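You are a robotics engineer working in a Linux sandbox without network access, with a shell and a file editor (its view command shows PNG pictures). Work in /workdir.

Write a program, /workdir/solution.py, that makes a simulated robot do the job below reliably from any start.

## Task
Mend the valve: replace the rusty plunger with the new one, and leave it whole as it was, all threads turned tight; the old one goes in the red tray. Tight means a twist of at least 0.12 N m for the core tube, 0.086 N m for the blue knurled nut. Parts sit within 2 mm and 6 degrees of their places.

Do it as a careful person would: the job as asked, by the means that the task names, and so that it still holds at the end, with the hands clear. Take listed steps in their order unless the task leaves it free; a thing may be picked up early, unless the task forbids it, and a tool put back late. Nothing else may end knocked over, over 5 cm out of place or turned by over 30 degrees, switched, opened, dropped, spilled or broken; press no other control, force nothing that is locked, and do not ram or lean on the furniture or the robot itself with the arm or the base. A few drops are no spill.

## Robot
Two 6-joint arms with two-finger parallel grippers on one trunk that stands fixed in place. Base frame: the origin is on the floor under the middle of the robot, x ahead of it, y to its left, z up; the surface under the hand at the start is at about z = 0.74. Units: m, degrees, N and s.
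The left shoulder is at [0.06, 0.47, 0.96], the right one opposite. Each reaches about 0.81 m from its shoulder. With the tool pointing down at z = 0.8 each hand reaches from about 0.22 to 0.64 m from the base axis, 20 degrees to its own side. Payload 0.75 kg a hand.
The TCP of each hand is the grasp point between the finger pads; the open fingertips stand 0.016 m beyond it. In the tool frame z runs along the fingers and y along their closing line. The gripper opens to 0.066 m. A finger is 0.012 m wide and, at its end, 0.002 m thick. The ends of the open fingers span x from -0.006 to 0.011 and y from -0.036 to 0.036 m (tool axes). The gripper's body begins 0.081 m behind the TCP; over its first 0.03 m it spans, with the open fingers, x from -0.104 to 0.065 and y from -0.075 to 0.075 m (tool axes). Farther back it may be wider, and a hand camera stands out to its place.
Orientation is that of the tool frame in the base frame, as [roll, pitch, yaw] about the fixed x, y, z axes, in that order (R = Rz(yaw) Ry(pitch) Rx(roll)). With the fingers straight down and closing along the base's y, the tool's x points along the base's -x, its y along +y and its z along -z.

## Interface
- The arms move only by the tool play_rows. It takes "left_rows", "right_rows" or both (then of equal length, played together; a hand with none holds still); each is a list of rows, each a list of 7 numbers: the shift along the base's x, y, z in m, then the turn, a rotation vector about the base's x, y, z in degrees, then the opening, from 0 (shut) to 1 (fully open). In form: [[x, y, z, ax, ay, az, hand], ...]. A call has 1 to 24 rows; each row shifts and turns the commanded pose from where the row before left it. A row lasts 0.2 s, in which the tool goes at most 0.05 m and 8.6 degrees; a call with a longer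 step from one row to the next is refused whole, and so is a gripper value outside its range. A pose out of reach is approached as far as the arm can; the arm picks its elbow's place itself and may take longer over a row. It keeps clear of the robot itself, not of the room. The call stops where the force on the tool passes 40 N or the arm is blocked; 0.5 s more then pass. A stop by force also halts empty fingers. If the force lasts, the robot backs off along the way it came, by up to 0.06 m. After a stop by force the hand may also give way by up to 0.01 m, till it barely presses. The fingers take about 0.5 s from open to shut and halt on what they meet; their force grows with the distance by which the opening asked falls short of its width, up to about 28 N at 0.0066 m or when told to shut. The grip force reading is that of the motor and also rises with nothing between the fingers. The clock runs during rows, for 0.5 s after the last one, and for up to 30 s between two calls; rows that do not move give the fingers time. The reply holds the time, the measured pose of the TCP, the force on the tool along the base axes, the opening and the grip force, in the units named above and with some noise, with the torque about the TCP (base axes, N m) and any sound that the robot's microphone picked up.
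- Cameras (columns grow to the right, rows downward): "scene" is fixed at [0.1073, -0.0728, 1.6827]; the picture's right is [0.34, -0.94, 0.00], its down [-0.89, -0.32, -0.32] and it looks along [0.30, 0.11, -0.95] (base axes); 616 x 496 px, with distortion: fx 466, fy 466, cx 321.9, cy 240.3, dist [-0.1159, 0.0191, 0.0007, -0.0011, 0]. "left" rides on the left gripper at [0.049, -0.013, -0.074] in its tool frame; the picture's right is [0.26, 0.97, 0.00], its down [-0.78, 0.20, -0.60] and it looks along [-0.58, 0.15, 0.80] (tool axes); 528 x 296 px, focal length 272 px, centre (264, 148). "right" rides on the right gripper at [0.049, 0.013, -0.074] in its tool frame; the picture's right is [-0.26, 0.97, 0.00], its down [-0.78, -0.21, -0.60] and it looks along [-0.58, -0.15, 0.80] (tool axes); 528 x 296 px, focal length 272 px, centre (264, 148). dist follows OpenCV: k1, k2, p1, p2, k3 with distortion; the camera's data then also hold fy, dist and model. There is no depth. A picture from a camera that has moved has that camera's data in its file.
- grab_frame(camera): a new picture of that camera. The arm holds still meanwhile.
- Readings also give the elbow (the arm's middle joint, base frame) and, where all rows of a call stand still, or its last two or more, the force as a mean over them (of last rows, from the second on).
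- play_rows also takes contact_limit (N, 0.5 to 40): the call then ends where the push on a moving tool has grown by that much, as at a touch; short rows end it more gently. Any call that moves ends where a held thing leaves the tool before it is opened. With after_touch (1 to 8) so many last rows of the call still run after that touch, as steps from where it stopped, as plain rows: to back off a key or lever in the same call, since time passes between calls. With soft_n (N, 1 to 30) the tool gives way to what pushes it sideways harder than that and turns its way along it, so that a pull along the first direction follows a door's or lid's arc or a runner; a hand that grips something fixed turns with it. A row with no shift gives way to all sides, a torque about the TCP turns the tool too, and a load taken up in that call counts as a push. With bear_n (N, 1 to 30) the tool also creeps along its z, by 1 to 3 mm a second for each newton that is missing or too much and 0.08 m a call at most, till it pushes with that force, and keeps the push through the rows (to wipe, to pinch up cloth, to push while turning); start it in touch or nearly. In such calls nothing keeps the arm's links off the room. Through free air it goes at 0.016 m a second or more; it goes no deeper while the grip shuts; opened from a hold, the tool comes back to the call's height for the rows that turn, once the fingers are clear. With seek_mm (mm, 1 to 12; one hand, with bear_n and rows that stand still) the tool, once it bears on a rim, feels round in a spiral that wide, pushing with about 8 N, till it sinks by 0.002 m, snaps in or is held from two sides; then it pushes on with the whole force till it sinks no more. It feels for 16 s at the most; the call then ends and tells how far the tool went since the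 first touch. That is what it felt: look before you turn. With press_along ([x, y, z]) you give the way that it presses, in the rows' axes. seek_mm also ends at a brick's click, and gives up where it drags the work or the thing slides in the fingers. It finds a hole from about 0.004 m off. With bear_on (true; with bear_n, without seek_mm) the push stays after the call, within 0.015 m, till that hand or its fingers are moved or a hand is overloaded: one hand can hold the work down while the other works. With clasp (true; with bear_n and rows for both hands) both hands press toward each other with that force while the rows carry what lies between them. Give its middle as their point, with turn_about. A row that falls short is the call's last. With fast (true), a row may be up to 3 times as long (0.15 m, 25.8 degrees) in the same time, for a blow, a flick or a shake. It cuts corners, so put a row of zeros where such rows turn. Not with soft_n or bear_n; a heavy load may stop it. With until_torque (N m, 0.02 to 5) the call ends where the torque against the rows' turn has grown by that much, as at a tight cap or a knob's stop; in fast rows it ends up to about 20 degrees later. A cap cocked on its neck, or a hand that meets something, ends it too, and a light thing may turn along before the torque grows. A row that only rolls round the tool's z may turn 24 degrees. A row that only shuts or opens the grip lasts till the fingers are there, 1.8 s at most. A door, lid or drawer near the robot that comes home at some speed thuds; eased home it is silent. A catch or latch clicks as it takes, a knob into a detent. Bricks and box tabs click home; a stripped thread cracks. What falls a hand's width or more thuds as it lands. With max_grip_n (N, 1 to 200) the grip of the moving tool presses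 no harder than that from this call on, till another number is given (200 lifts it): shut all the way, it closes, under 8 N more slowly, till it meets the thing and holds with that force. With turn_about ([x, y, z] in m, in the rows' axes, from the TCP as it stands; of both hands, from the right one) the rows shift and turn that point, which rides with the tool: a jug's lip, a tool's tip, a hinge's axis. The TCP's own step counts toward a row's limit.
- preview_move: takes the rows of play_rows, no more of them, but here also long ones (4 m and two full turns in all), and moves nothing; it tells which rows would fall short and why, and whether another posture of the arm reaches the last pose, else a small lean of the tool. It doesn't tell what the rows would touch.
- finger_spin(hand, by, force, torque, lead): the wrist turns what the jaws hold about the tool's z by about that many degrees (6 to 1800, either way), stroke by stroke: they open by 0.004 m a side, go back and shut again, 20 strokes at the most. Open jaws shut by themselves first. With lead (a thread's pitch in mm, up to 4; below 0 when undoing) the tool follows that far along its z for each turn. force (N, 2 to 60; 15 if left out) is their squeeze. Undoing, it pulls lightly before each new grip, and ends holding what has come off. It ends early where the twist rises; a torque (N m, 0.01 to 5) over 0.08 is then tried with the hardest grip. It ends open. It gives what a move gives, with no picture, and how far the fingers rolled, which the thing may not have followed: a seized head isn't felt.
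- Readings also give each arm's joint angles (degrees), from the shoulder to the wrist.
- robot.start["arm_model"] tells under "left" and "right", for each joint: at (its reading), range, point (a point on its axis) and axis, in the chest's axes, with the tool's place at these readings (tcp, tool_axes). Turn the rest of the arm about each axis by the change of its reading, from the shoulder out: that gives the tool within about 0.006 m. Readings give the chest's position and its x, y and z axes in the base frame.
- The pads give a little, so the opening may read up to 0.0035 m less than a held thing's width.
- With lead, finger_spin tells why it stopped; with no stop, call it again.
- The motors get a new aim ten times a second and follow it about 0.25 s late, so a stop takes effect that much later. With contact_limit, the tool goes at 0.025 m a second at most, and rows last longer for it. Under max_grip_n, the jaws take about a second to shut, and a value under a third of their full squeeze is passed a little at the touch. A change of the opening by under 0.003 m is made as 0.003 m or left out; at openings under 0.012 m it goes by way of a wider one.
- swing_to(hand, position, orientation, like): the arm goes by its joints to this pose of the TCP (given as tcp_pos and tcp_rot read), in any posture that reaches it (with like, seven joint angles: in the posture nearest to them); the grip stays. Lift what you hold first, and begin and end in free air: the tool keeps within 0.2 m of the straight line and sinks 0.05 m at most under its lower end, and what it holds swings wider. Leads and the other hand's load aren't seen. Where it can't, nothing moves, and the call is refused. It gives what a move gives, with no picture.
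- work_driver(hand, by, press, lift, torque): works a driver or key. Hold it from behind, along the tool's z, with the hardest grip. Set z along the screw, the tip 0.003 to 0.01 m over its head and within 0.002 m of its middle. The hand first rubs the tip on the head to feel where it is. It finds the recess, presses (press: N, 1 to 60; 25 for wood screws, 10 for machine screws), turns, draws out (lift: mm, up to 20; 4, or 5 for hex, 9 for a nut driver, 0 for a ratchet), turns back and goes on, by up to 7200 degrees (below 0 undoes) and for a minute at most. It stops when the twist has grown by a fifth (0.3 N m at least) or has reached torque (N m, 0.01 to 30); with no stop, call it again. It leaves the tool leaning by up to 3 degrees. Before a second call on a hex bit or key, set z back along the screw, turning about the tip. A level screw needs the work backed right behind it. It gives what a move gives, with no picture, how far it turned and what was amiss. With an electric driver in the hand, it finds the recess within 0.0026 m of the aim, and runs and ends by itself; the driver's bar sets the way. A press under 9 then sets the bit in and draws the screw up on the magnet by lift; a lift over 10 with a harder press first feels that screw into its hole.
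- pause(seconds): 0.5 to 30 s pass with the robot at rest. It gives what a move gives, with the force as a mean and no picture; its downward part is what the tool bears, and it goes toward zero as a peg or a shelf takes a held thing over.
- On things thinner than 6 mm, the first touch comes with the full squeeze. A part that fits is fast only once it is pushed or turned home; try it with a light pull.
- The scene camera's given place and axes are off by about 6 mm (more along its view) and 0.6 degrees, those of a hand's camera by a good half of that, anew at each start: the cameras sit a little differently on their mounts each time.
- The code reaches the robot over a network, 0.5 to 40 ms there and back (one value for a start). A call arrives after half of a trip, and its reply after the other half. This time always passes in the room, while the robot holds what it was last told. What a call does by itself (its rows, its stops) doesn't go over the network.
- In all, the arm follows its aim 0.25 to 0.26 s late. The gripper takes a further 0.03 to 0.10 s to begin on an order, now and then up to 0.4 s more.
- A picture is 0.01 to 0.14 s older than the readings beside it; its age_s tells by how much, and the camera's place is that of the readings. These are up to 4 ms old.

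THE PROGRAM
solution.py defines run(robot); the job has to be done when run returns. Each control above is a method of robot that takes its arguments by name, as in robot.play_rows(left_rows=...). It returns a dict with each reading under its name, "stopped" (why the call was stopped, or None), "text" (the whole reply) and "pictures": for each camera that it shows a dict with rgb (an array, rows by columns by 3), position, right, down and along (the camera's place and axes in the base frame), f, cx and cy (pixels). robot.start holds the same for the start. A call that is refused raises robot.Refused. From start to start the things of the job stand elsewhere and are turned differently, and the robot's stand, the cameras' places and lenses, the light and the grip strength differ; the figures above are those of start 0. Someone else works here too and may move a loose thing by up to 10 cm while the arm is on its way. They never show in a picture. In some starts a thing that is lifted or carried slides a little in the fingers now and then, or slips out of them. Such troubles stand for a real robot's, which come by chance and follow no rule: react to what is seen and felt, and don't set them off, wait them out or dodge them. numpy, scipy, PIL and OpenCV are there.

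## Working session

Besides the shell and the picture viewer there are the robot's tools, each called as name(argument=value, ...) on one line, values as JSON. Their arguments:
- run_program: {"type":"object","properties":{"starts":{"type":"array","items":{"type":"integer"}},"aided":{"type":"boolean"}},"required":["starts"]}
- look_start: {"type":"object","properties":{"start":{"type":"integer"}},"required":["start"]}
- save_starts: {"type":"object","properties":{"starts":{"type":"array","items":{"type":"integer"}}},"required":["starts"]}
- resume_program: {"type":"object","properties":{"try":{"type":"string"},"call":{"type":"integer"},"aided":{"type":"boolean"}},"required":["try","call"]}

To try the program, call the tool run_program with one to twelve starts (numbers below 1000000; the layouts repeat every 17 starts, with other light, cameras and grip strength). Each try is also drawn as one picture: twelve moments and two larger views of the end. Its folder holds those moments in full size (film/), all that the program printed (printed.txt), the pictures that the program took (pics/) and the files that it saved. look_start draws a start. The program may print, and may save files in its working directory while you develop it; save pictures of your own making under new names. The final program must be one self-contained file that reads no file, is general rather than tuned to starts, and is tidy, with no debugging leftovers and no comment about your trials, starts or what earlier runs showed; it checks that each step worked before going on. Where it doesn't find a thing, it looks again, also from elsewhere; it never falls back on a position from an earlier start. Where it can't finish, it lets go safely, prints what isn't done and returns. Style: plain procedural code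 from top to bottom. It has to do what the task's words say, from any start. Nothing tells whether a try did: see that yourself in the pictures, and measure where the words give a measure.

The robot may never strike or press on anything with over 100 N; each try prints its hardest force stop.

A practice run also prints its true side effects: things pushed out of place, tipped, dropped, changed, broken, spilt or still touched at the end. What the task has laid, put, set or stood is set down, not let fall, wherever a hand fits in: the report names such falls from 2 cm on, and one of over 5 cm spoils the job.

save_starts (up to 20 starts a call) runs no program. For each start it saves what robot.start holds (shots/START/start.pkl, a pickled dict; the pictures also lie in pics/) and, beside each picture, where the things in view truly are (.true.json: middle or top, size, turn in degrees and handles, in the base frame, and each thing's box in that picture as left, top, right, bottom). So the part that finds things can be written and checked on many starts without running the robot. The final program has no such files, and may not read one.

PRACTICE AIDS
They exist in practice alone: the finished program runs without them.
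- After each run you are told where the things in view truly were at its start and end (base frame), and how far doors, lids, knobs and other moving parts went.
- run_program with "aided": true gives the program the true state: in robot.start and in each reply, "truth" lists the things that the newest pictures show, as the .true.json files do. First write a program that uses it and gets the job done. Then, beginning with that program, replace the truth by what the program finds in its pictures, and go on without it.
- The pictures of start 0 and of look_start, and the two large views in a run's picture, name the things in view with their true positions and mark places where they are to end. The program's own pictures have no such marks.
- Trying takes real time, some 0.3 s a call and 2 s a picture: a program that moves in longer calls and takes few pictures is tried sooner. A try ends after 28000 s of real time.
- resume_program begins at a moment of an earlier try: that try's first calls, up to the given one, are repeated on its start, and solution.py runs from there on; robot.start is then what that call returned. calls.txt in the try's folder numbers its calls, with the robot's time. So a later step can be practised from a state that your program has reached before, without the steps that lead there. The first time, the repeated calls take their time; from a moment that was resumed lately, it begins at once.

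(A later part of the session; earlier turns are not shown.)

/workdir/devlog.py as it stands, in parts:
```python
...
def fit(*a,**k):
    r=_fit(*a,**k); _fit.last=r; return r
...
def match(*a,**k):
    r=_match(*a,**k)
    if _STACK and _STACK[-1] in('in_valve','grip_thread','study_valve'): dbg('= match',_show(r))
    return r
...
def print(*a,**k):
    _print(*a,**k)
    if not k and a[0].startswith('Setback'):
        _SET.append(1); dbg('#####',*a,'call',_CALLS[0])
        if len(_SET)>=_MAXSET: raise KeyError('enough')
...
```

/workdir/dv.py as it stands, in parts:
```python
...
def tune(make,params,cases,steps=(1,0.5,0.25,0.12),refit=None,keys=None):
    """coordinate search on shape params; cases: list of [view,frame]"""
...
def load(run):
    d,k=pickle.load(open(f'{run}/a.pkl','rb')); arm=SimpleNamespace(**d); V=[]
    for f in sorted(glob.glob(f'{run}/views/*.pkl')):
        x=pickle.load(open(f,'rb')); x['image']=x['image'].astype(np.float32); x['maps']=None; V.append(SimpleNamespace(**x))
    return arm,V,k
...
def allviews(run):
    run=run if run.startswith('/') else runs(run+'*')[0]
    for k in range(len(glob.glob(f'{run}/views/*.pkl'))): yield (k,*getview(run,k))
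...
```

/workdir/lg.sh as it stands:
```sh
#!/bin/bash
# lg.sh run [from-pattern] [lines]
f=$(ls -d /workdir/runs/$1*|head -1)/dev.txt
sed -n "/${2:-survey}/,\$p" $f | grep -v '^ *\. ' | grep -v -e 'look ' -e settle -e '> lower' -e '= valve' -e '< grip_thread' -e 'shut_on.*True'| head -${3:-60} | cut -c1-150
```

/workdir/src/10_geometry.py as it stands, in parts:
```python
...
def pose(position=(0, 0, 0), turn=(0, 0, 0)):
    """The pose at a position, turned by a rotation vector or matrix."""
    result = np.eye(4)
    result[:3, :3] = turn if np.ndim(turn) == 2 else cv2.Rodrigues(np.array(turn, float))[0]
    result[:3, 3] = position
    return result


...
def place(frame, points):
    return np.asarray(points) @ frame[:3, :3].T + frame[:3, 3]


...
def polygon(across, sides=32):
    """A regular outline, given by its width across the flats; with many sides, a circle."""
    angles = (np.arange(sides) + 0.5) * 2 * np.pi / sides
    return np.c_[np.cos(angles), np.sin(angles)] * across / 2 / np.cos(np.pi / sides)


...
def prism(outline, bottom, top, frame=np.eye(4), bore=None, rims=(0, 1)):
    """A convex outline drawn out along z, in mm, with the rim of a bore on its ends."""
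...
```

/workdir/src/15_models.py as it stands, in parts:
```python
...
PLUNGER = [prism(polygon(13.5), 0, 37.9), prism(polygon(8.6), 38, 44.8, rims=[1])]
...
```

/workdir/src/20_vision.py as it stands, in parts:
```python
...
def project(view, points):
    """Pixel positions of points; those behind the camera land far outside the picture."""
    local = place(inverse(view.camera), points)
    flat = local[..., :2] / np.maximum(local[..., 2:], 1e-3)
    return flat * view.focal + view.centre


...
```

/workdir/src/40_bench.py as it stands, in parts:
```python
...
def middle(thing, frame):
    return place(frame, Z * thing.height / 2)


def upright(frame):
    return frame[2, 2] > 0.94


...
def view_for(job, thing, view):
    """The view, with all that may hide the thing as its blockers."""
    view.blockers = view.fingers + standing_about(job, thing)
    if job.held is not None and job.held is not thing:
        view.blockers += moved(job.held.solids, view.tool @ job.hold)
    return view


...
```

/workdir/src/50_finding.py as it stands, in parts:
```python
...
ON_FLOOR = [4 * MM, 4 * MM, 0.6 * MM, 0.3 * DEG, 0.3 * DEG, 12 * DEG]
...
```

View /workdir/v/a.png

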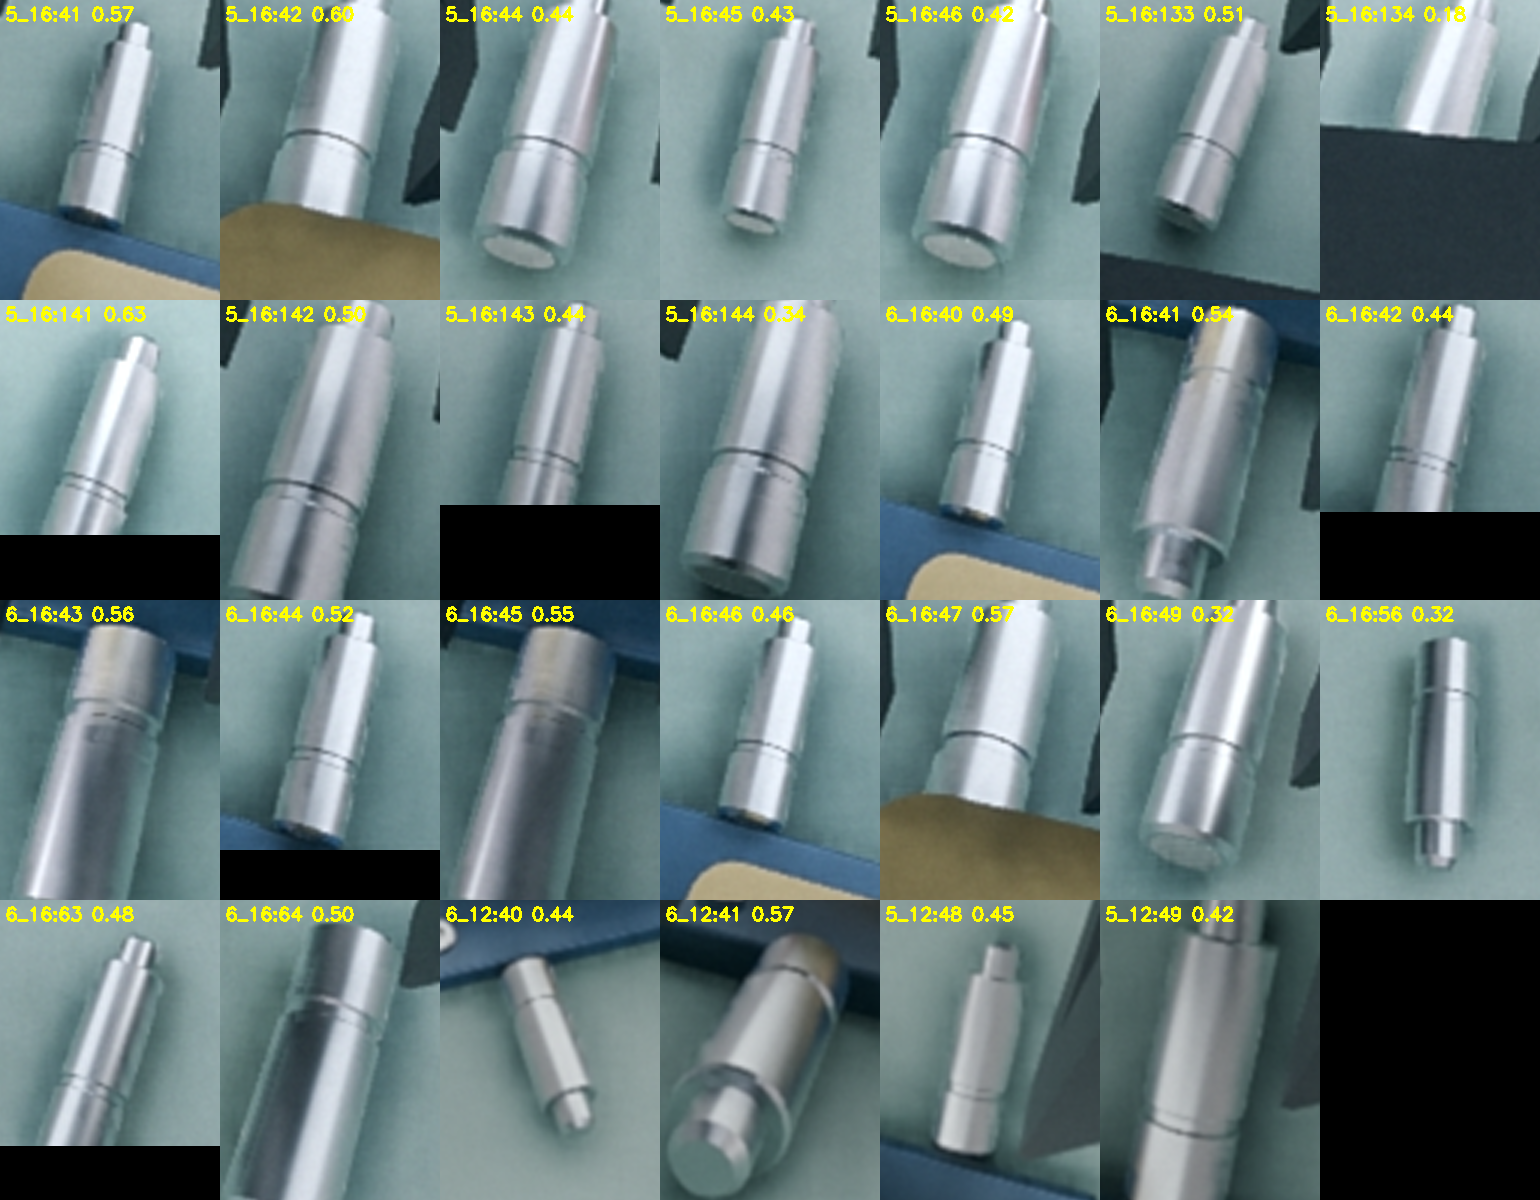

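```bash
cd /workdir; cat > t27.py <<'E'
from dv import *
lab='uuuuuuuuuuuudududuuududdduu'
C=[];i=0
for run in ('035_start16','036_start16','036_start12','035_start12'):
  for k,job,v in allviews(run):
    if job.new.pose is not None and not upright(job.new.pose) and v.stack[-1] in('grasp','put_down') and job.old.pose is not None:
        view_for(job,job.new,v); fr=job.new.pose
        f=match(v,PLUNGER,[fr],10,ON_FLOOR)
        if f.count<20: continue
        d=project(v,place(fr,Z*.045))-project(v,fr[:3,3]); m=middle(job.new,fr)
        if (d[1]>0)!=(lab[i]=='u'): fr=pose(m,Z*np.pi)@pose(-m)@fr
        i+=1
        if f.score>.25: C.append([v,match(v,PLUNGER,[fr],14,ON_FLOOR).pose,f'{run[2:3]}_{run[-2:]}:{k}'])
pickle.dump(C,open('/tmp/lying.pkl','wb'))
E
python t27.py; cat > t28.py <<'E'
from dv import *
C=pickle.load(open('/tmp/lying.pkl','rb'))
def make(d=13.5,g=10.5,h=1.2,s=37.9,n=8.6,t=44.8,b=0.5):
    return [prism(polygon(d),g+h,s),prism(polygon(n),s+.1,t,rims=[1]),prism(polygon(d),b,g)]
def refit(S):
    for c in C: c[1]=fit([c[0]],S,c[1],ON_FLOOR,2.5).pose
cases=lambda:[c[:2] for c in C]
p=dict(d=13.5,g=10.5,h=1.2,s=37.9,n=8.6,t=44.8,b=0.5)
for it in range(2):
    refit(make(**p)); p=tune(make,p,cases(),steps=(1,.5,.25),keys=list('ghsntb')); print(p)
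def ev(S):
    R=[]
    for v,fr,n in C:
        m=place(fr,Z*.0224); fl=pose(m,Z*np.pi)@pose(-m)@fr
        R.append([match(v,S,[g],10,ON_FLOOR).score for g in (fr,fl)])
    R=np.array(R); print('score',R[:,0].mean().round(3),R[:,0].min().round(2),'margin',np.sort(R[:,0]-R[:,1]).round(2))
ev(PLUNGER); ev(make(**p))
E
python t28.py
```

```text
{'d': 13.5, 'g': 11.5, 'h': -0.05, 's': 37.65, 'n': 8.6, 't': 44.8, 'b': 0.5}
{'d': 13.5, 'g': 11.5, 'h': -0.05, 's': 37.65, 'n': 8.6, 't': 44.55, 'b': 0.25}
score 0.503 0.35 margin [-0.14 -0.06 -0.05 -0.03 -0.02 -0.02 -0.01  0.    0.01  0.02  0.03  0.04  0.04  0.05  0.05  0.06  0.07  0.08  0.08  0.09  0.12  0.13  0.15  0.16  0.18  0.18]
score 0.513 0.4 margin [-0.09 -0.03 -0.01 -0.    0.02  0.03  0.05  0.07  0.08  0.09  0.09  0.12  0.15  0.15  0.15  0.16  0.16  0.17  0.17  0.18  0.19  0.19  0.2   0.2   0.22  0.23]
```

```bash
cd /workdir; for r in 10 13 15 2 12; do echo "== $r"; ./lg.sh 036_start$r/ '> survey' 2000 | grep -B14 -A0 "#####" | grep -v -e '^ *!' -e '> take' -e '> grasp' -e '> fetch' -e '> refit'; done 2>&1 | head -120
```

```text
== 10
sed: can't read /workdir/runs/036_start10/calls.txt/dev.txt: Not a directory
== 13
sed: can't read /workdir/runs/036_start13/calls.txt/dev.txt: Not a directory
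== 15
sed: can't read /workdir/runs/036_start15/calls.txt/dev.txt: Not a directory
== 2
sed: can't read /workdir/runs/036_start2/calls.txt/dev.txt: Not a directory
== 12
sed: can't read /workdir/runs/036_start12/calls.txt/dev.txt: Not a directory
```

```bash
cd /workdir; cat > lg.sh <<'E'
#!/bin/bash
# lg.sh run [from-pattern] [lines]
f=/workdir/runs/$1/dev.txt
sed -n "/${2:-survey}/,\$p" $f | grep -v '^ *\. ' | grep -v -e 'look ' -e settle -e '> lower' -e '= valve' -e '< grip_thread' -e 'shut_on.*True'| head -${3:-60} | cut -c1-150
E
cat > sb.sh <<'E'
#!/bin/bash
# sb.sh run [context]: what led to each setback
./lg.sh $1 '> survey' 5000 | grep -v -e '^ *!' -e '> take' -e '> fetch' -e '> refit' -e '> free_hand' -e '> rebuild' | grep -B${2:-7} "#####" | sed 's/^ *//; s/; the commanded pose is now the measured one//'
E
chmod +x sb.sh; for r in 10 13 15 2 12; do echo "== $r"; ./sb.sh 036_start$r; done
```

```text
== 10
= convincing fit 0.74 m0.63 n130 <[319.8 231.7 740. ] z[  0   1 100] y-18> -> True
= convincing fit 0.74 m0.64 n187 <[319.6 231.6 739.9] z[  0   0 100] y-16> -> True
< lower -0.0003946
< grasp <[-2.5  0.1 43.6] z[   0    0 -100] y150>
> insert  call 528
= hold core tube True <[-3.8  0.2 42.5] z[   1    0 -100] y150> chg [-1.3  0.2 -1.  -0.3 -0.2 -0. ]
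= hold core tube True <[-3.9  0.3 42.4] z[   1   -1 -100] y150> chg [-0.1  0.1 -0.2 -0.1 -0.2 -0. ]
##### Setback: the core tube has slid in the fingers call 535
--
= convincing fit 0.68 m0.63 n141 <[319.   63.3 740.2] z[ -1   1 100] y-32> -> True
= convincing fit 0.70 m0.63 n186 <[318.7  63.4 740.2] z[ -1   1 100] y-31> -> True
< lower -0.001503
< grasp <[-0.9  0.8 42.5] z[  -1    0 -100] y150>
> insert  call 576
= hold core tube True <[-5.   0.1 42. ] z[  -1    0 -100] y150> chg [-4.1  0.1 -0.5 -0.1  0.2  0. ]
= hold core tube True <[-5.   0.2 42.1] z[  -1    0 -100] y150> chg [-0.   0.1  0.  -0.1  0.1  0. ]
##### Setback: the core tube has slid in the fingers call 583
--
= convincing fit 0.67 m0.62 n143 <[319.3  61.6 740.3] z[ -1   1 100] y-29> -> True
= convincing fit 0.67 m0.61 n184 <[318.9  61.7 740.2] z[  0   1 100] y-30> -> True
< lower 0.0002338
< grasp <[-2.9  0.  44.4] z[   0    0 -100] y150>
> insert  call 634
= hold core tube True <[-3.7  0.3 43.7] z[   0    0 -100] y150> chg [-0.7  0.3 -0.7 -0.3 -0.2  0. ]
= hold core tube True <[-3.7  0.3 43.5] z[   1   -1 -100] y150> chg [ 0.   0.1 -0.2 -0.1 -0.1 -0. ]
##### Setback: the core tube has slid in the fingers call 641
== 13
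> in_valve spring call 495
= match fit 0.68 m0.00 n37 <[379.7 150.2 819.2] z[  0   0 100] y105>
< in_valve True
= best_hold core tube 2.793 -> (0.09819, <[-0.  0. 44.] z[   0    0 -100] y-90>)
> grasp core tube <[-0.  0. 44.] z[   0    0 -100] y-90> call 500
= convincing fit 0.67 m0.59 n117 <[305.8 289.3 739.6] z[ -1   0 100] y-123> -> True
= convincing fit 0.03 m0.00 n183 <[308.2 284.5 739.7] z[ -1   0 100] y-119> -> False
##### Setback: the core tube is not where it was call 508
--
= convincing fit 0.74 m0.70 n42 <[378.6 285.7 740.7] z[  0   0 100] y-71> -> True
= convincing fit 0.69 m0.67 n106 <[379.  285.7 740.5] z[  0   0 100] y-73> -> True
< lower 0.0002481
< grasp <[-2.5 -1.8 19.1] z[   0    0 -100] y-120>
> insert  call 805
= hold nut True <[-3.9 -0.1 18.5] z[   0    0 -100] y-120> chg [-1.4 -0.1 -0.6 -0.   0.5 -0. ]
= hold nut True <[-3.5 -0.2 18.1] z[  -2    0 -100] y-120> chg [ 0.4 -0.  -0.4 -0.1  0.7  0. ]
##### Setback: the nut has slid in the fingers call 812
== 15
= comes_off  -> False
> grip_thread nut -2.793 call 149
= comes_off  -> True
> park  call 163
= hold nut True <[-1.   0.4 18.7] z[  -1    0 -100] y-113> chg [-0.5  0.4 -0.3  0.1  1.1 -0. ]
= is_clear  -> True
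> put_down <[380.6 290.1 741.6] z[  0   0 100] y-90> call 167
##### Setback: stopped in row 5 (left hand): the held thing left the tool call 169
--
= convincing fit 0.79 m0.73 n48 <[381.3 291.2 741.4] z[  0   0 100] y4> -> True
= convincing fit 0.71 m0.68 n91 <[381.5 290.4 741.3] z[  0   0 100] y1> -> True
< lower 0.0001514
< grasp <[-3.1 -0.2 18.9] z[   0    0 -100] y165>
> insert  call 805
= hold nut True <[-3.1  0.2 18.7] z[  -2    0 -100] y165> chg [ 0.1  0.2 -0.2  0.   1.   0. ]
= hold nut True <[-2.9  0.2 18.6] z[  -2    0 -100] y165> chg [ 0.2 -0.  -0.1  0.   0.5 -0. ]
##### Setback: the nut has slid in the fingers call 812
== 2
> put_down <[503.  145.3 739.4] z[  0   0 100] y15> call 317
< lower 0.006313
= convincing fit 0.57 m0.50 n176 <[502.8 144.5 738.5] z[  0   1 100] y14> -> True
= best_hold spring 0 -> (0.7087, <[ 3.6  0.  19. ] z[   0    0 -100] y45>)
> grasp spring <[ 3.6  0.  19. ] z[   0    0 -100] y45> call 339
< lower 5.253e-05
= shut_on spring 0.0121 -> False
##### Setback: the fingers missed the spring call 353
== 12
> in_valve new plunger call 554
= match fit 0.64 m0.00 n42 <[428.6 254.6 782.1] z[  0   0 100] y75>
< in_valve True
= best_hold spring 0 -> (0.447, <[ 3.6  0.  19. ] z[   0    0 -100] y60>)
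> grasp spring <[ 3.6  0.  19. ] z[   0    0 -100] y60> call 559
= convincing fit 0.61 m0.35 n39 <[323.3 358.2 739.9] z[  0   0 100] y88> -> True
= convincing fit 0.01 m0.00 n67 <[325.  361.3 739.9] z[  0   0 100] y89> -> False
##### Setback: the spring is not where it was call 567
```

```bash
cd /workdir; ls; wc -l src/*.py; cat build.py; cat sub.py
```

```text
an1.py
an2.py
an3.py
ba0.pkl
ba0.py
build.py
cal.pkl
cases.pkl
dev.py
devlog.py
dv.py
e.py
fing.py
lg.sh
mont.py
pics
runs
sb.sh
shots
solution.py
src
start0
sub.py
t1.py
t10.py
t11.py
t12.py
t13.py
t14.py
t15.py
t16.py
t17.py
t18.py
t19.py
t2.pkl
t2.py
t20.py
t21.py
t22.py
t23.py
t24.py
t25.py
t26.py
t27.py
t28.py
t3.py
t4.py
t5.py
t6.py
t7.py
t8.py
t9.py
tw.py
v
x1.py
x2.py
x3.py
x4.py
x5.py
x6.py
xc.py
  159 src/10_geometry.py
   59 src/15_models.py
  172 src/20_vision.py
  306 src/30_arm.py
  252 src/40_bench.py
  234 src/50_finding.py
  262 src/60_handling.py
  106 src/70_threads.py
  128 src/80_job.py
 1678 total
import glob,sys
s=''.join(open(f).read() for f in sorted(glob.glob('/workdir/src/[0-8]*.py')))
for f in sys.argv[1:]: s+='\n\n'+open(f).read()
open('/workdir/solution.py','w').write(s.rstrip()+'\n')
def sub(f,a,b):
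    import glob
    f=glob.glob(f'/workdir/src/{f}*')[0] if not f.endswith('.py') else f
    s=open(f).read(); assert s.count(a)==1,(f,a,s.count(a)); open(f,'w').write(s.replace(a,b))
def cut(f,a,b,new):
    import glob
    f=glob.glob(f'/workdir/src/{f}*')[0]; s=open(f).read(); i=s.index(a); j=s.index(b,i) if b else len(s); open(f,'w').write(s[:i]+new+s[j:])
```

```bash
cd /workdir; cat src/0*.py src/10_geometry.py src/15_models.py src/20_vision.py
```

```text
"""Mend the solenoid valve: strip it, bin the rusty plunger, fit the new one and rebuild it.

Lengths are in m and angles in radians unless a name says otherwise. A pose is a 4 x 4 matrix.
"""
from types import SimpleNamespace

import cv2
import numpy as np
from scipy.optimize import least_squares
from scipy.spatial import ConvexHull
from scipy.spatial.transform import Rotation

MM = 0.001
DEG = np.pi / 180
X, Y, Z = np.eye(3)
TABLE = 0.74  # about; the valve's sightings refine it


class Setback(Exception):
    """A step has not worked, and has to be done afresh."""


# ---------------------------------------------------------------- poses

def unit(v):
    return v / np.maximum(np.linalg.norm(v, axis=-1, keepdims=True), 1e-12)


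def pose(position=(0, 0, 0), turn=(0, 0, 0)):
    """The pose at a position, turned by a rotation vector or matrix."""
    result = np.eye(4)
    result[:3, :3] = turn if np.ndim(turn) == 2 else cv2.Rodrigues(np.array(turn, float))[0]
    result[:3, 3] = position
    return result


def inverse(frame):
    return pose(-frame[:3, :3].T @ frame[:3, 3], frame[:3, :3].T)


def place(frame, points):
    return np.asarray(points) @ frame[:3, :3].T + frame[:3, 3]


def nudged(frame, step):
    """The frame shifted by step[:3] and turned about its own origin by step[3:], in outer axes."""
    return pose(frame[:3, 3] + step[:3], pose(turn=step[3:])[:3, :3] @ frame[:3, :3])


def shifted(frame, shift):
    return pose(frame[:3, 3] + shift, frame[:3, :3])


def step_between(start, end):
    """The step that nudges one pose into another."""
    turn = Rotation.from_matrix(end[:3, :3] @ start[:3, :3].T).as_rotvec()
    return np.r_[end[:3, 3] - start[:3, 3], turn]


def heading(vector):
    return np.arctan2(vector[1], vector[0])


def level(angle):
    return np.array([np.cos(angle), np.sin(angle), 0.0])


def wrapped(angle):
    return (angle + np.pi) % (2 * np.pi) - np.pi


# ---------------------------------------------------------------- solids

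def polygon(across, sides=32):
    """A regular outline, given by its width across the flats; with many sides, a circle."""
    angles = (np.arange(sides) + 0.5) * 2 * np.pi / sides
    return np.c_[np.cos(angles), np.sin(angles)] * across / 2 / np.cos(np.pi / sides)


def rectangle(length, width, radius=0.0):
    corners = np.array([[1, 1], [-1, 1], [-1, -1], [1, -1]]) * [length / 2 - radius, width / 2 - radius]
    if not radius:
        return corners
    angles = (np.arange(4)[:, None] + np.linspace(0, 1, 6)) * np.pi / 2
    return (corners[:, None] + radius * np.stack([np.cos(angles), np.sin(angles)], -1)).reshape(-1, 2)


def hull(points):
    """A convex solid that can hide things but has no edges to be fitted."""
    planes = np.unique(ConvexHull(points).equations.round(7), axis=0)
    return SimpleNamespace(corners=np.array(points), planes=planes, backdrop=False)


def prism(outline, bottom, top, frame=np.eye(4), bore=None, rims=(0, 1)):
    """A convex outline drawn out along z, in mm, with the rim of a bore on its ends."""
    outline, ends = np.array(outline) * MM, np.array([bottom, top]) * MM
    solid = hull(place(frame, [[*corner, z] for corner in outline for z in ends]))
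    solid.outline, solid.ends, solid.frame, solid.rims = outline, ends, frame, rims
    solid.bore = bore
    return solid


def moved(solids, frame):
    """The solids, as things that hide others, at a pose."""
    back = inverse(frame)
    return [SimpleNamespace(corners=place(frame, solid.corners), planes=solid.planes @ back, backdrop=solid.backdrop)
            for solid in solids]


def hidden(points, eye, solids, margin):
    """Which points lie behind one of the solids, each grown by the margin."""
    covered = np.zeros(len(points), bool)
    for solid in solids:
        start = solid.planes[:, :3] @ eye + solid.planes[:, 3] - margin
        slope = (points - eye) @ solid.planes[:, :3].T
        crossing = -start / np.where(abs(slope) < 1e-12, 1e-12, slope)
        enter = np.where(slope < 0, crossing, 0).max(1)
        leave = np.where(slope >= 0, crossing, 1).min(1)
        covered |= enter < np.minimum(leave, 1)
    return covered


def rim_samples(outline, spacing):
    """Points along an outline, with its direction and the number of the side at each."""
    sides = np.roll(outline, -1, 0) - outline
    lengths = np.linalg.norm(sides, axis=1)
    count = max(8, int(lengths.sum() / spacing))
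    along = (np.arange(count) + 0.5) * lengths.sum() / count
    side = np.searchsorted(np.cumsum(lengths), along)
    part = (along - np.cumsum(lengths)[side]) / lengths[side] + 1
    return outline[side] + sides[side] * part[:, None], unit(sides)[side], side


def prism_edges(solid, eye, spacing):
    """Points and directions of the edges that a prism turns to the eye."""
    eye = place(inverse(solid.frame), eye)
    sides = unit(np.roll(solid.outline, -1, 0) - solid.outline)
    facing = ((eye[:2] - solid.outline) * np.c_[sides[:, 1], -sides[:, 0]]).sum(1) > 0
    points, directions = [np.zeros((0, 3))], [np.zeros((0, 3))]
    for end in solid.rims:
        z = solid.ends[end]
        face_seen = (eye[2] > z) == bool(end)
        rim, tangent, side = rim_samples(solid.outline, spacing)
        rims = [(rim[facing[side] | face_seen], tangent[facing[side] | face_seen])]
        if face_seen and solid.bore is not None:
            rims.append(rim_samples(polygon(solid.bore * MM), spacing)[:2])
        for rim, tangent in rims:
            points.append(np.c_[rim, np.full(len(rim), z)])
            directions.append(np.c_[tangent, np.zeros(len(rim))])
    sharp = (sides * np.roll(sides, 1, 0)).sum(1) < 0.8
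    before = np.roll(facing, 1)
    count = max(1, int(np.ptp(solid.ends) / spacing))
    heights = solid.ends[0] + (np.arange(count) + 0.5) * np.ptp(solid.ends) / count
    for corner in solid.outline[(facing != before) | (sharp & facing)]:
        points.append(np.c_[np.tile(corner, (count, 1)), heights])
        directions.append(np.tile(Z, (count, 1)))
    return place(solid.frame, np.concatenate(points)), np.concatenate(directions) @ solid.frame[:3, :3].T


# ---------------------------------------------------------------- the parts, each with its origin under its axis

def port(side):
    frame = pose([0, 0, 30.5 * MM], Y * side * np.pi / 2)
    return [prism(polygon(26, 6), 25, 38, frame, rims=[0]), prism(polygon(30, 6), 38, 54, frame),
            prism(polygon(22), 54, 60, frame)]


def backdrop(solids):
    """Mark solids as ones that other things may rest on and show against."""
    for solid in solids:
        solid.backdrop = True
    return solids


def tray():
    """The tray's outlines, which are solid only in its floor, and its four walls."""
    outlines = [prism(rectangle(100, 76, 10), 0, 24), prism(rectangle(94, 70, 7), 23.8, 24, rims=[1])]
    for outline in outlines:
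        outline.planes = prism(rectangle(98, 74, 10), 0, 4).planes
    walls = [rectangle(2.5, 62) + [side * 48.5, 0] for side in (1, -1)]
    walls += [rectangle(86, 2.5) + [0, side * 36.5] for side in (1, -1)]
    return backdrop(outlines + [hull(prism(wall, 0, 23.5).corners) for wall in walls])


PLATE = backdrop([prism(rectangle(140, 80), 0, 7.5)])
BODY = ([prism(rectangle(50, 46, 6), 8, 62, bore=27.5)] + PLATE + port(1) + port(-1)
        + [prism(polygon(8.5), 8, 10.7, pose([x * MM, y * MM, 0]), rims=[1]) for x in (-59, 59) for y in (-29, 29)])
NUT = [prism(polygon(26.9), 1, 13.2, bore=10.4)]
COIL = [prism(rectangle(38.5, 38.5, 7), 0, 39, bore=19), prism(rectangle(7, 26) + [22.5, 0], 7.5, 34)]
TUBE = [prism(polygon(17.6), 18, 56), prism(polygon(9.8), 56, 66.7, rims=[1]), prism(polygon(36, 6), 7, 18),
        prism(polygon(26), 0, 6.8, rims=[0])]
SPRING = [prism(polygon(12.1), 0, 16, bore=9.2)]
PLUNGER = [prism(polygon(13.5), 0, 37.9), prism(polygon(8.6), 38, 44.8, rims=[1])]
TRAY = tray()
HOLDER = [prism(rectangle(48, 48), 0, 4), prism(polygon(27), 4, 19, bore=14.5)]
PLATFORM = hull([[x, y, z] for x in (-0.2, 0.185) for y in (-0.62, 0.62) for z in (0.78, 0.85)])  # the arms' own base


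def stacked(solids, frame):
    """The solids of a part as they sit at a pose in another part's frame."""
    return [prism(s.outline / MM, *(s.ends / MM), frame @ s.frame, s.bore, s.rims) for s in solids]


def finger(side, opening, shape=(3.6, 5.0, 0.35, 0.095, 0.2, 0.45, 0.0)):
    """One finger in the tool's frame, with the three edges of its outline round the tip."""
    middle, half, far_x, far_y, near_x, near_y, thick = shape
    flip, out = np.array([1, side, 1]) * MM, np.array([0, opening / 2 / MM, 0])
    far, near = np.array([middle - half, 0, 16]), np.array([middle + half, thick, 16])
    up_far, up_near = np.array([-far_x, far_y, -1]), np.array([near_x, near_y, -1])
    solid = hull((np.array([far, near, near + [0, 0.5, 0], far + 75 * up_far, far + 75 * up_far + [0, 22, 0],
                            near + 75 * up_near, near + 75 * up_near * [1, 0.2, 1]]) + out) * flip)
    lines = [(far + 3 * up_far, far + 36 * up_far, 18), (near + 2 * up_near, near + 24 * up_near, 18),
             (0.8 * far + 0.2 * near, 0.2 * far + 0.8 * near, 8)]
    solid.wires = (np.concatenate([(np.linspace(a, b, n) + out) * flip for a, b, n in lines]),
                   np.concatenate([np.tile(unit((b - a) * flip), (n, 1)) for a, b, n in lines]))
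    return solid


# ---------------------------------------------------------------- fitting solids to pictures

EDGE_STEP = 14.0  # the step in colour that counts as half an edge


def project(view, points):
    """Pixel positions of points; those behind the camera land far outside the picture."""
    local = place(inverse(view.camera), points)
    flat = local[..., :2] / np.maximum(local[..., 2:], 1e-3)
    return flat * view.focal + view.centre


def sight_lines(view, pixels):
    flat = (np.asarray(pixels, float) - view.centre) / view.focal
    return unit(np.concatenate([flat, np.ones_like(flat[..., :1])], -1) @ view.camera[:3, :3].T)


def on_plane(view, pixels, height):
    """Where the sight lines of pixels meet a level plane."""
    lines, eye = sight_lines(view, pixels), view.camera[:3, 3]
    return eye + lines * (height - eye[2]) / np.minimum(lines[..., 2:], -1e-3)


def in_picture(view, pixels, border=3):
    size = np.array(view.image.shape[1::-1])
    return np.all((pixels >= border) & (pixels <= size - 1 - border), axis=-1)


def sample(image, pixels):
    """The image at a two-dimensional array of pixel positions."""
    return cv2.remap(image, pixels.astype(np.float32), None, cv2.INTER_LINEAR, borderMode=cv2.BORDER_REPLICATE)


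def visible_edges(view, solids, frame, spacing_px=4):
    """Edge points of a model that show in a view: in the model's frame, as pixels, and their pixel normals."""
    eye = place(inverse(frame), view.camera[:3, 3])
    spacing = spacing_px * np.linalg.norm(eye - solids[0].corners.mean(0)) / view.focal
    edges = [prism_edges(solid, eye, spacing) for solid in solids if hasattr(solid, "outline")]
    edges += [solid.wires for solid in solids if hasattr(solid, "wires")]
    points, directions = (np.concatenate(part) for part in zip(*edges))
    pixels = project(view, place(frame, points))
    tangent = unit(project(view, place(frame, points + 1e-4 * directions)) - pixels)
    seen = in_picture(view, pixels) & ~hidden(points, eye, solids, -0.2 * MM)
    seen &= ~hidden(place(frame, points), view.camera[:3, 3], view.blockers, 0.4 * MM)
    return points[seen], pixels[seen], np.c_[-tangent[:, 1], tangent[:, 0]][seen]


def edge_peaks(view, pixels, normals, reach):
    """Offsets and strengths (0 to 1) of the colour edges that cross each normal."""
    offsets = np.arange(-reach - 1.5, reach + 1.6, 0.5)
    lines = pixels[:, None] + normals[:, None] * offsets[:, None]
    aside = np.c_[normals[:, 1], -normals[:, 0]][:, None]
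    profile = sum(sample(view.image, lines + k * aside) for k in (-1, 0, 1)) / 3
    slope = np.linalg.norm(profile[:, 3:] - profile[:, :-3], axis=2)
    left, middle, right = slope[:, :-2], slope[:, 1:-1], slope[:, 2:]
    fine = 0.25 * (left - right) / np.minimum(left - 2 * middle + right, -1e-6)
    strength = np.where((middle > left) & (middle >= right), middle ** 2 / (middle ** 2 + EDGE_STEP ** 2), 0)
    return offsets[2:-3] + 0.25 + np.clip(fine, -0.5, 0.5), strength


def pixel_rates(view, points, normals, origin):
    """How each point's pixel moves along its normal with a step of the model about its origin."""
    local = place(inverse(view.camera), points)
    rate = np.c_[normals, -(normals * local[:, :2]).sum(1) / local[:, 2]] * view.focal / local[:, 2:]
    rate = rate @ view.camera[:3, :3].T
    return np.c_[rate, np.cross(points - origin, rate)]


def fit(views, solids, frame, spread, reach=4.0):
    """Draw a model onto the edges in the views, from a first pose that may be off by the spread (six numbers).

    Gives the pose, the share of the edges that were found, and the information matrix of the pose.
    """
    first, prior = frame, np.diag(1 / np.square(spread))
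    for width in np.geomspace(reach, 0.7, 7):
        information, pull, found = np.zeros((6, 6)), np.zeros(6), [np.zeros(0)]
        for view in views:
            points, pixels, normals = visible_edges(view, solids, frame)
            if len(points) < 4:
                continue
            offsets, strength = edge_peaks(view, pixels, normals, 2.5 * width)
            weights = strength * np.exp(-0.5 * (offsets / width) ** 2)
            total = weights.sum(1)
            trust = total / (total + 0.25) / (1 + width ** 2)
            rates = pixel_rates(view, place(frame, points), normals, frame[:3, 3])
            information += (rates.T * trust) @ rates
            pull += rates.T @ (trust * (weights * offsets).sum(1) / np.maximum(total, 1e-9))
            found.append(weights.max(1))
        frame = nudged(frame, 1.3 * np.linalg.solve(information + prior, pull - prior @ step_between(first, frame)))
    found = np.concatenate(found)
    return SimpleNamespace(pose=frame, score=found.sum() / max(len(found), 40), information=information,
                           count=len(found))


def edge_maps(view):
    """For eight directions, how strongly the picture has an edge across that direction near each pixel."""
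    if view.maps is None:
        smooth = cv2.GaussianBlur(view.image, (0, 0), 0.8)
        across, down = (cv2.Sobel(smooth, -1, *order) / 4 for order in ((1, 0), (0, 1)))
        slopes = [np.linalg.norm(across * np.cos(a) + down * np.sin(a), axis=2) for a in np.arange(8) * np.pi / 8]
        maps = [np.maximum(slopes[k] - 1.5 * slopes[(k + 4) % 8], 0) for k in range(8)]
        view.maps = np.array([cv2.GaussianBlur(m ** 2 / (m ** 2 + EDGE_STEP ** 2), (0, 0), 1.2) for m in maps],
                             np.float32)
    return view.maps


def best_shift(view, solids, frame, reach):
    """Slide a model's edges over the picture: the best score, and the pixel shift that gives it."""
    _, pixels, normals = visible_edges(view, solids, frame)
    maps = np.pad(edge_maps(view), ((0, 0), (reach, reach), (reach, reach)))
    bins = np.round(np.arctan2(normals[:, 1], normals[:, 0]) / (np.pi / 8)).astype(int) % 8
    size = 2 * reach + 1
    total = np.zeros((size, size))
    for k, (column, row) in zip(bins, np.round(pixels).astype(int)):
        total += maps[k, row:row + size, column:column + size]
    row, column = np.unravel_index(total.argmax(), total.shape)
    return total.max() / max(len(pixels), 20), np.array([column, row]) - reach


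def search(view, solids, frames, reach, slide_level=False):
    """Each of the poses, slid across the view to where it suits best: (score, pose) pairs, the best first."""
    results = []
    for frame in frames:
        score, shift = best_shift(view, solids, frame, reach)
        middle = place(frame, solids[0].corners.mean(0))
        pixel, eye = project(view, middle) + shift, view.camera[:3, 3]
        if slide_level:
            there = on_plane(view, pixel, middle[2])
        else:
            there = eye + sight_lines(view, pixel) * np.linalg.norm(middle - eye)
        results.append((score, shifted(frame, there - middle)))
    return sorted(results, key=lambda result: -result[0])


def match(view, solids, frames, reach, spread, slide_level=True):
    """Search from several poses and fit the most promising: the best fit."""
    guesses = [frame for _, frame in search(view, solids, frames, reach, slide_level)[:3]]
    rough = max((fit([view], solids, guess, spread, 5) for guess in guesses), key=lambda found: found.score)
    return fit([view], solids, rough.pose, np.array(spread) / 2, 2.5)


def colours(view):
    """For each pixel, as logarithms: red and blue against green, lightness, and lightness against the surroundings."""
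    if view.colours is None:
        red, green, blue = np.moveaxis(np.log(cv2.GaussianBlur(view.image, (0, 0), 1.0) + 8), 2, 0)
        around = np.log(cv2.medianBlur(view.image[..., 1].astype(np.uint8), 31) + np.float32(8))
        view.colours = np.dstack([red - green, blue - green, green, green - around])
    return view.colours


def filled_red(image):
    """The picture's redness with narrow gaps filled, which leaves a spring's outline without its many turns."""
    disc = cv2.getStructuringElement(cv2.MORPH_ELLIPSE, (9, 9))
    return np.dstack([cv2.morphologyEx(image[..., 0] - image[..., 1], cv2.MORPH_CLOSE, disc)] * 3)


def silhouette(view, solids, grow=0):
    """The pixels that placed solids cover, grown by some pixels."""
    mask = np.zeros(view.image.shape[:2], np.uint8)
    for solid in solids:
        if (place(inverse(view.camera), solid.corners)[:, 2] > 2 * MM).all():
            outline = np.clip(project(view, solid.corners), -5000, 5000).round().astype(np.int32)
            cv2.fillConvexPoly(mask, cv2.convexHull(outline), 1)
    return cv2.dilate(mask, np.ones((2 * grow + 1, 2 * grow + 1))) > 0


def patches(mask, gap):
    """The areas and middles of a mask's patches, rid of specks and joined over gaps, the largest first."""
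    mask = cv2.morphologyEx(mask.astype(np.uint8), cv2.MORPH_OPEN, np.ones((3, 3)))
    mask = cv2.morphologyEx(mask, cv2.MORPH_CLOSE, np.ones((gap, gap)))
    _, _, stats, middles = cv2.connectedComponentsWithStats(mask)
    return sorted(zip(stats[1:, cv2.CC_STAT_AREA], middles[1:]), key=lambda patch: -patch[0])cat: 'src/0*.py': No such file or directory
```

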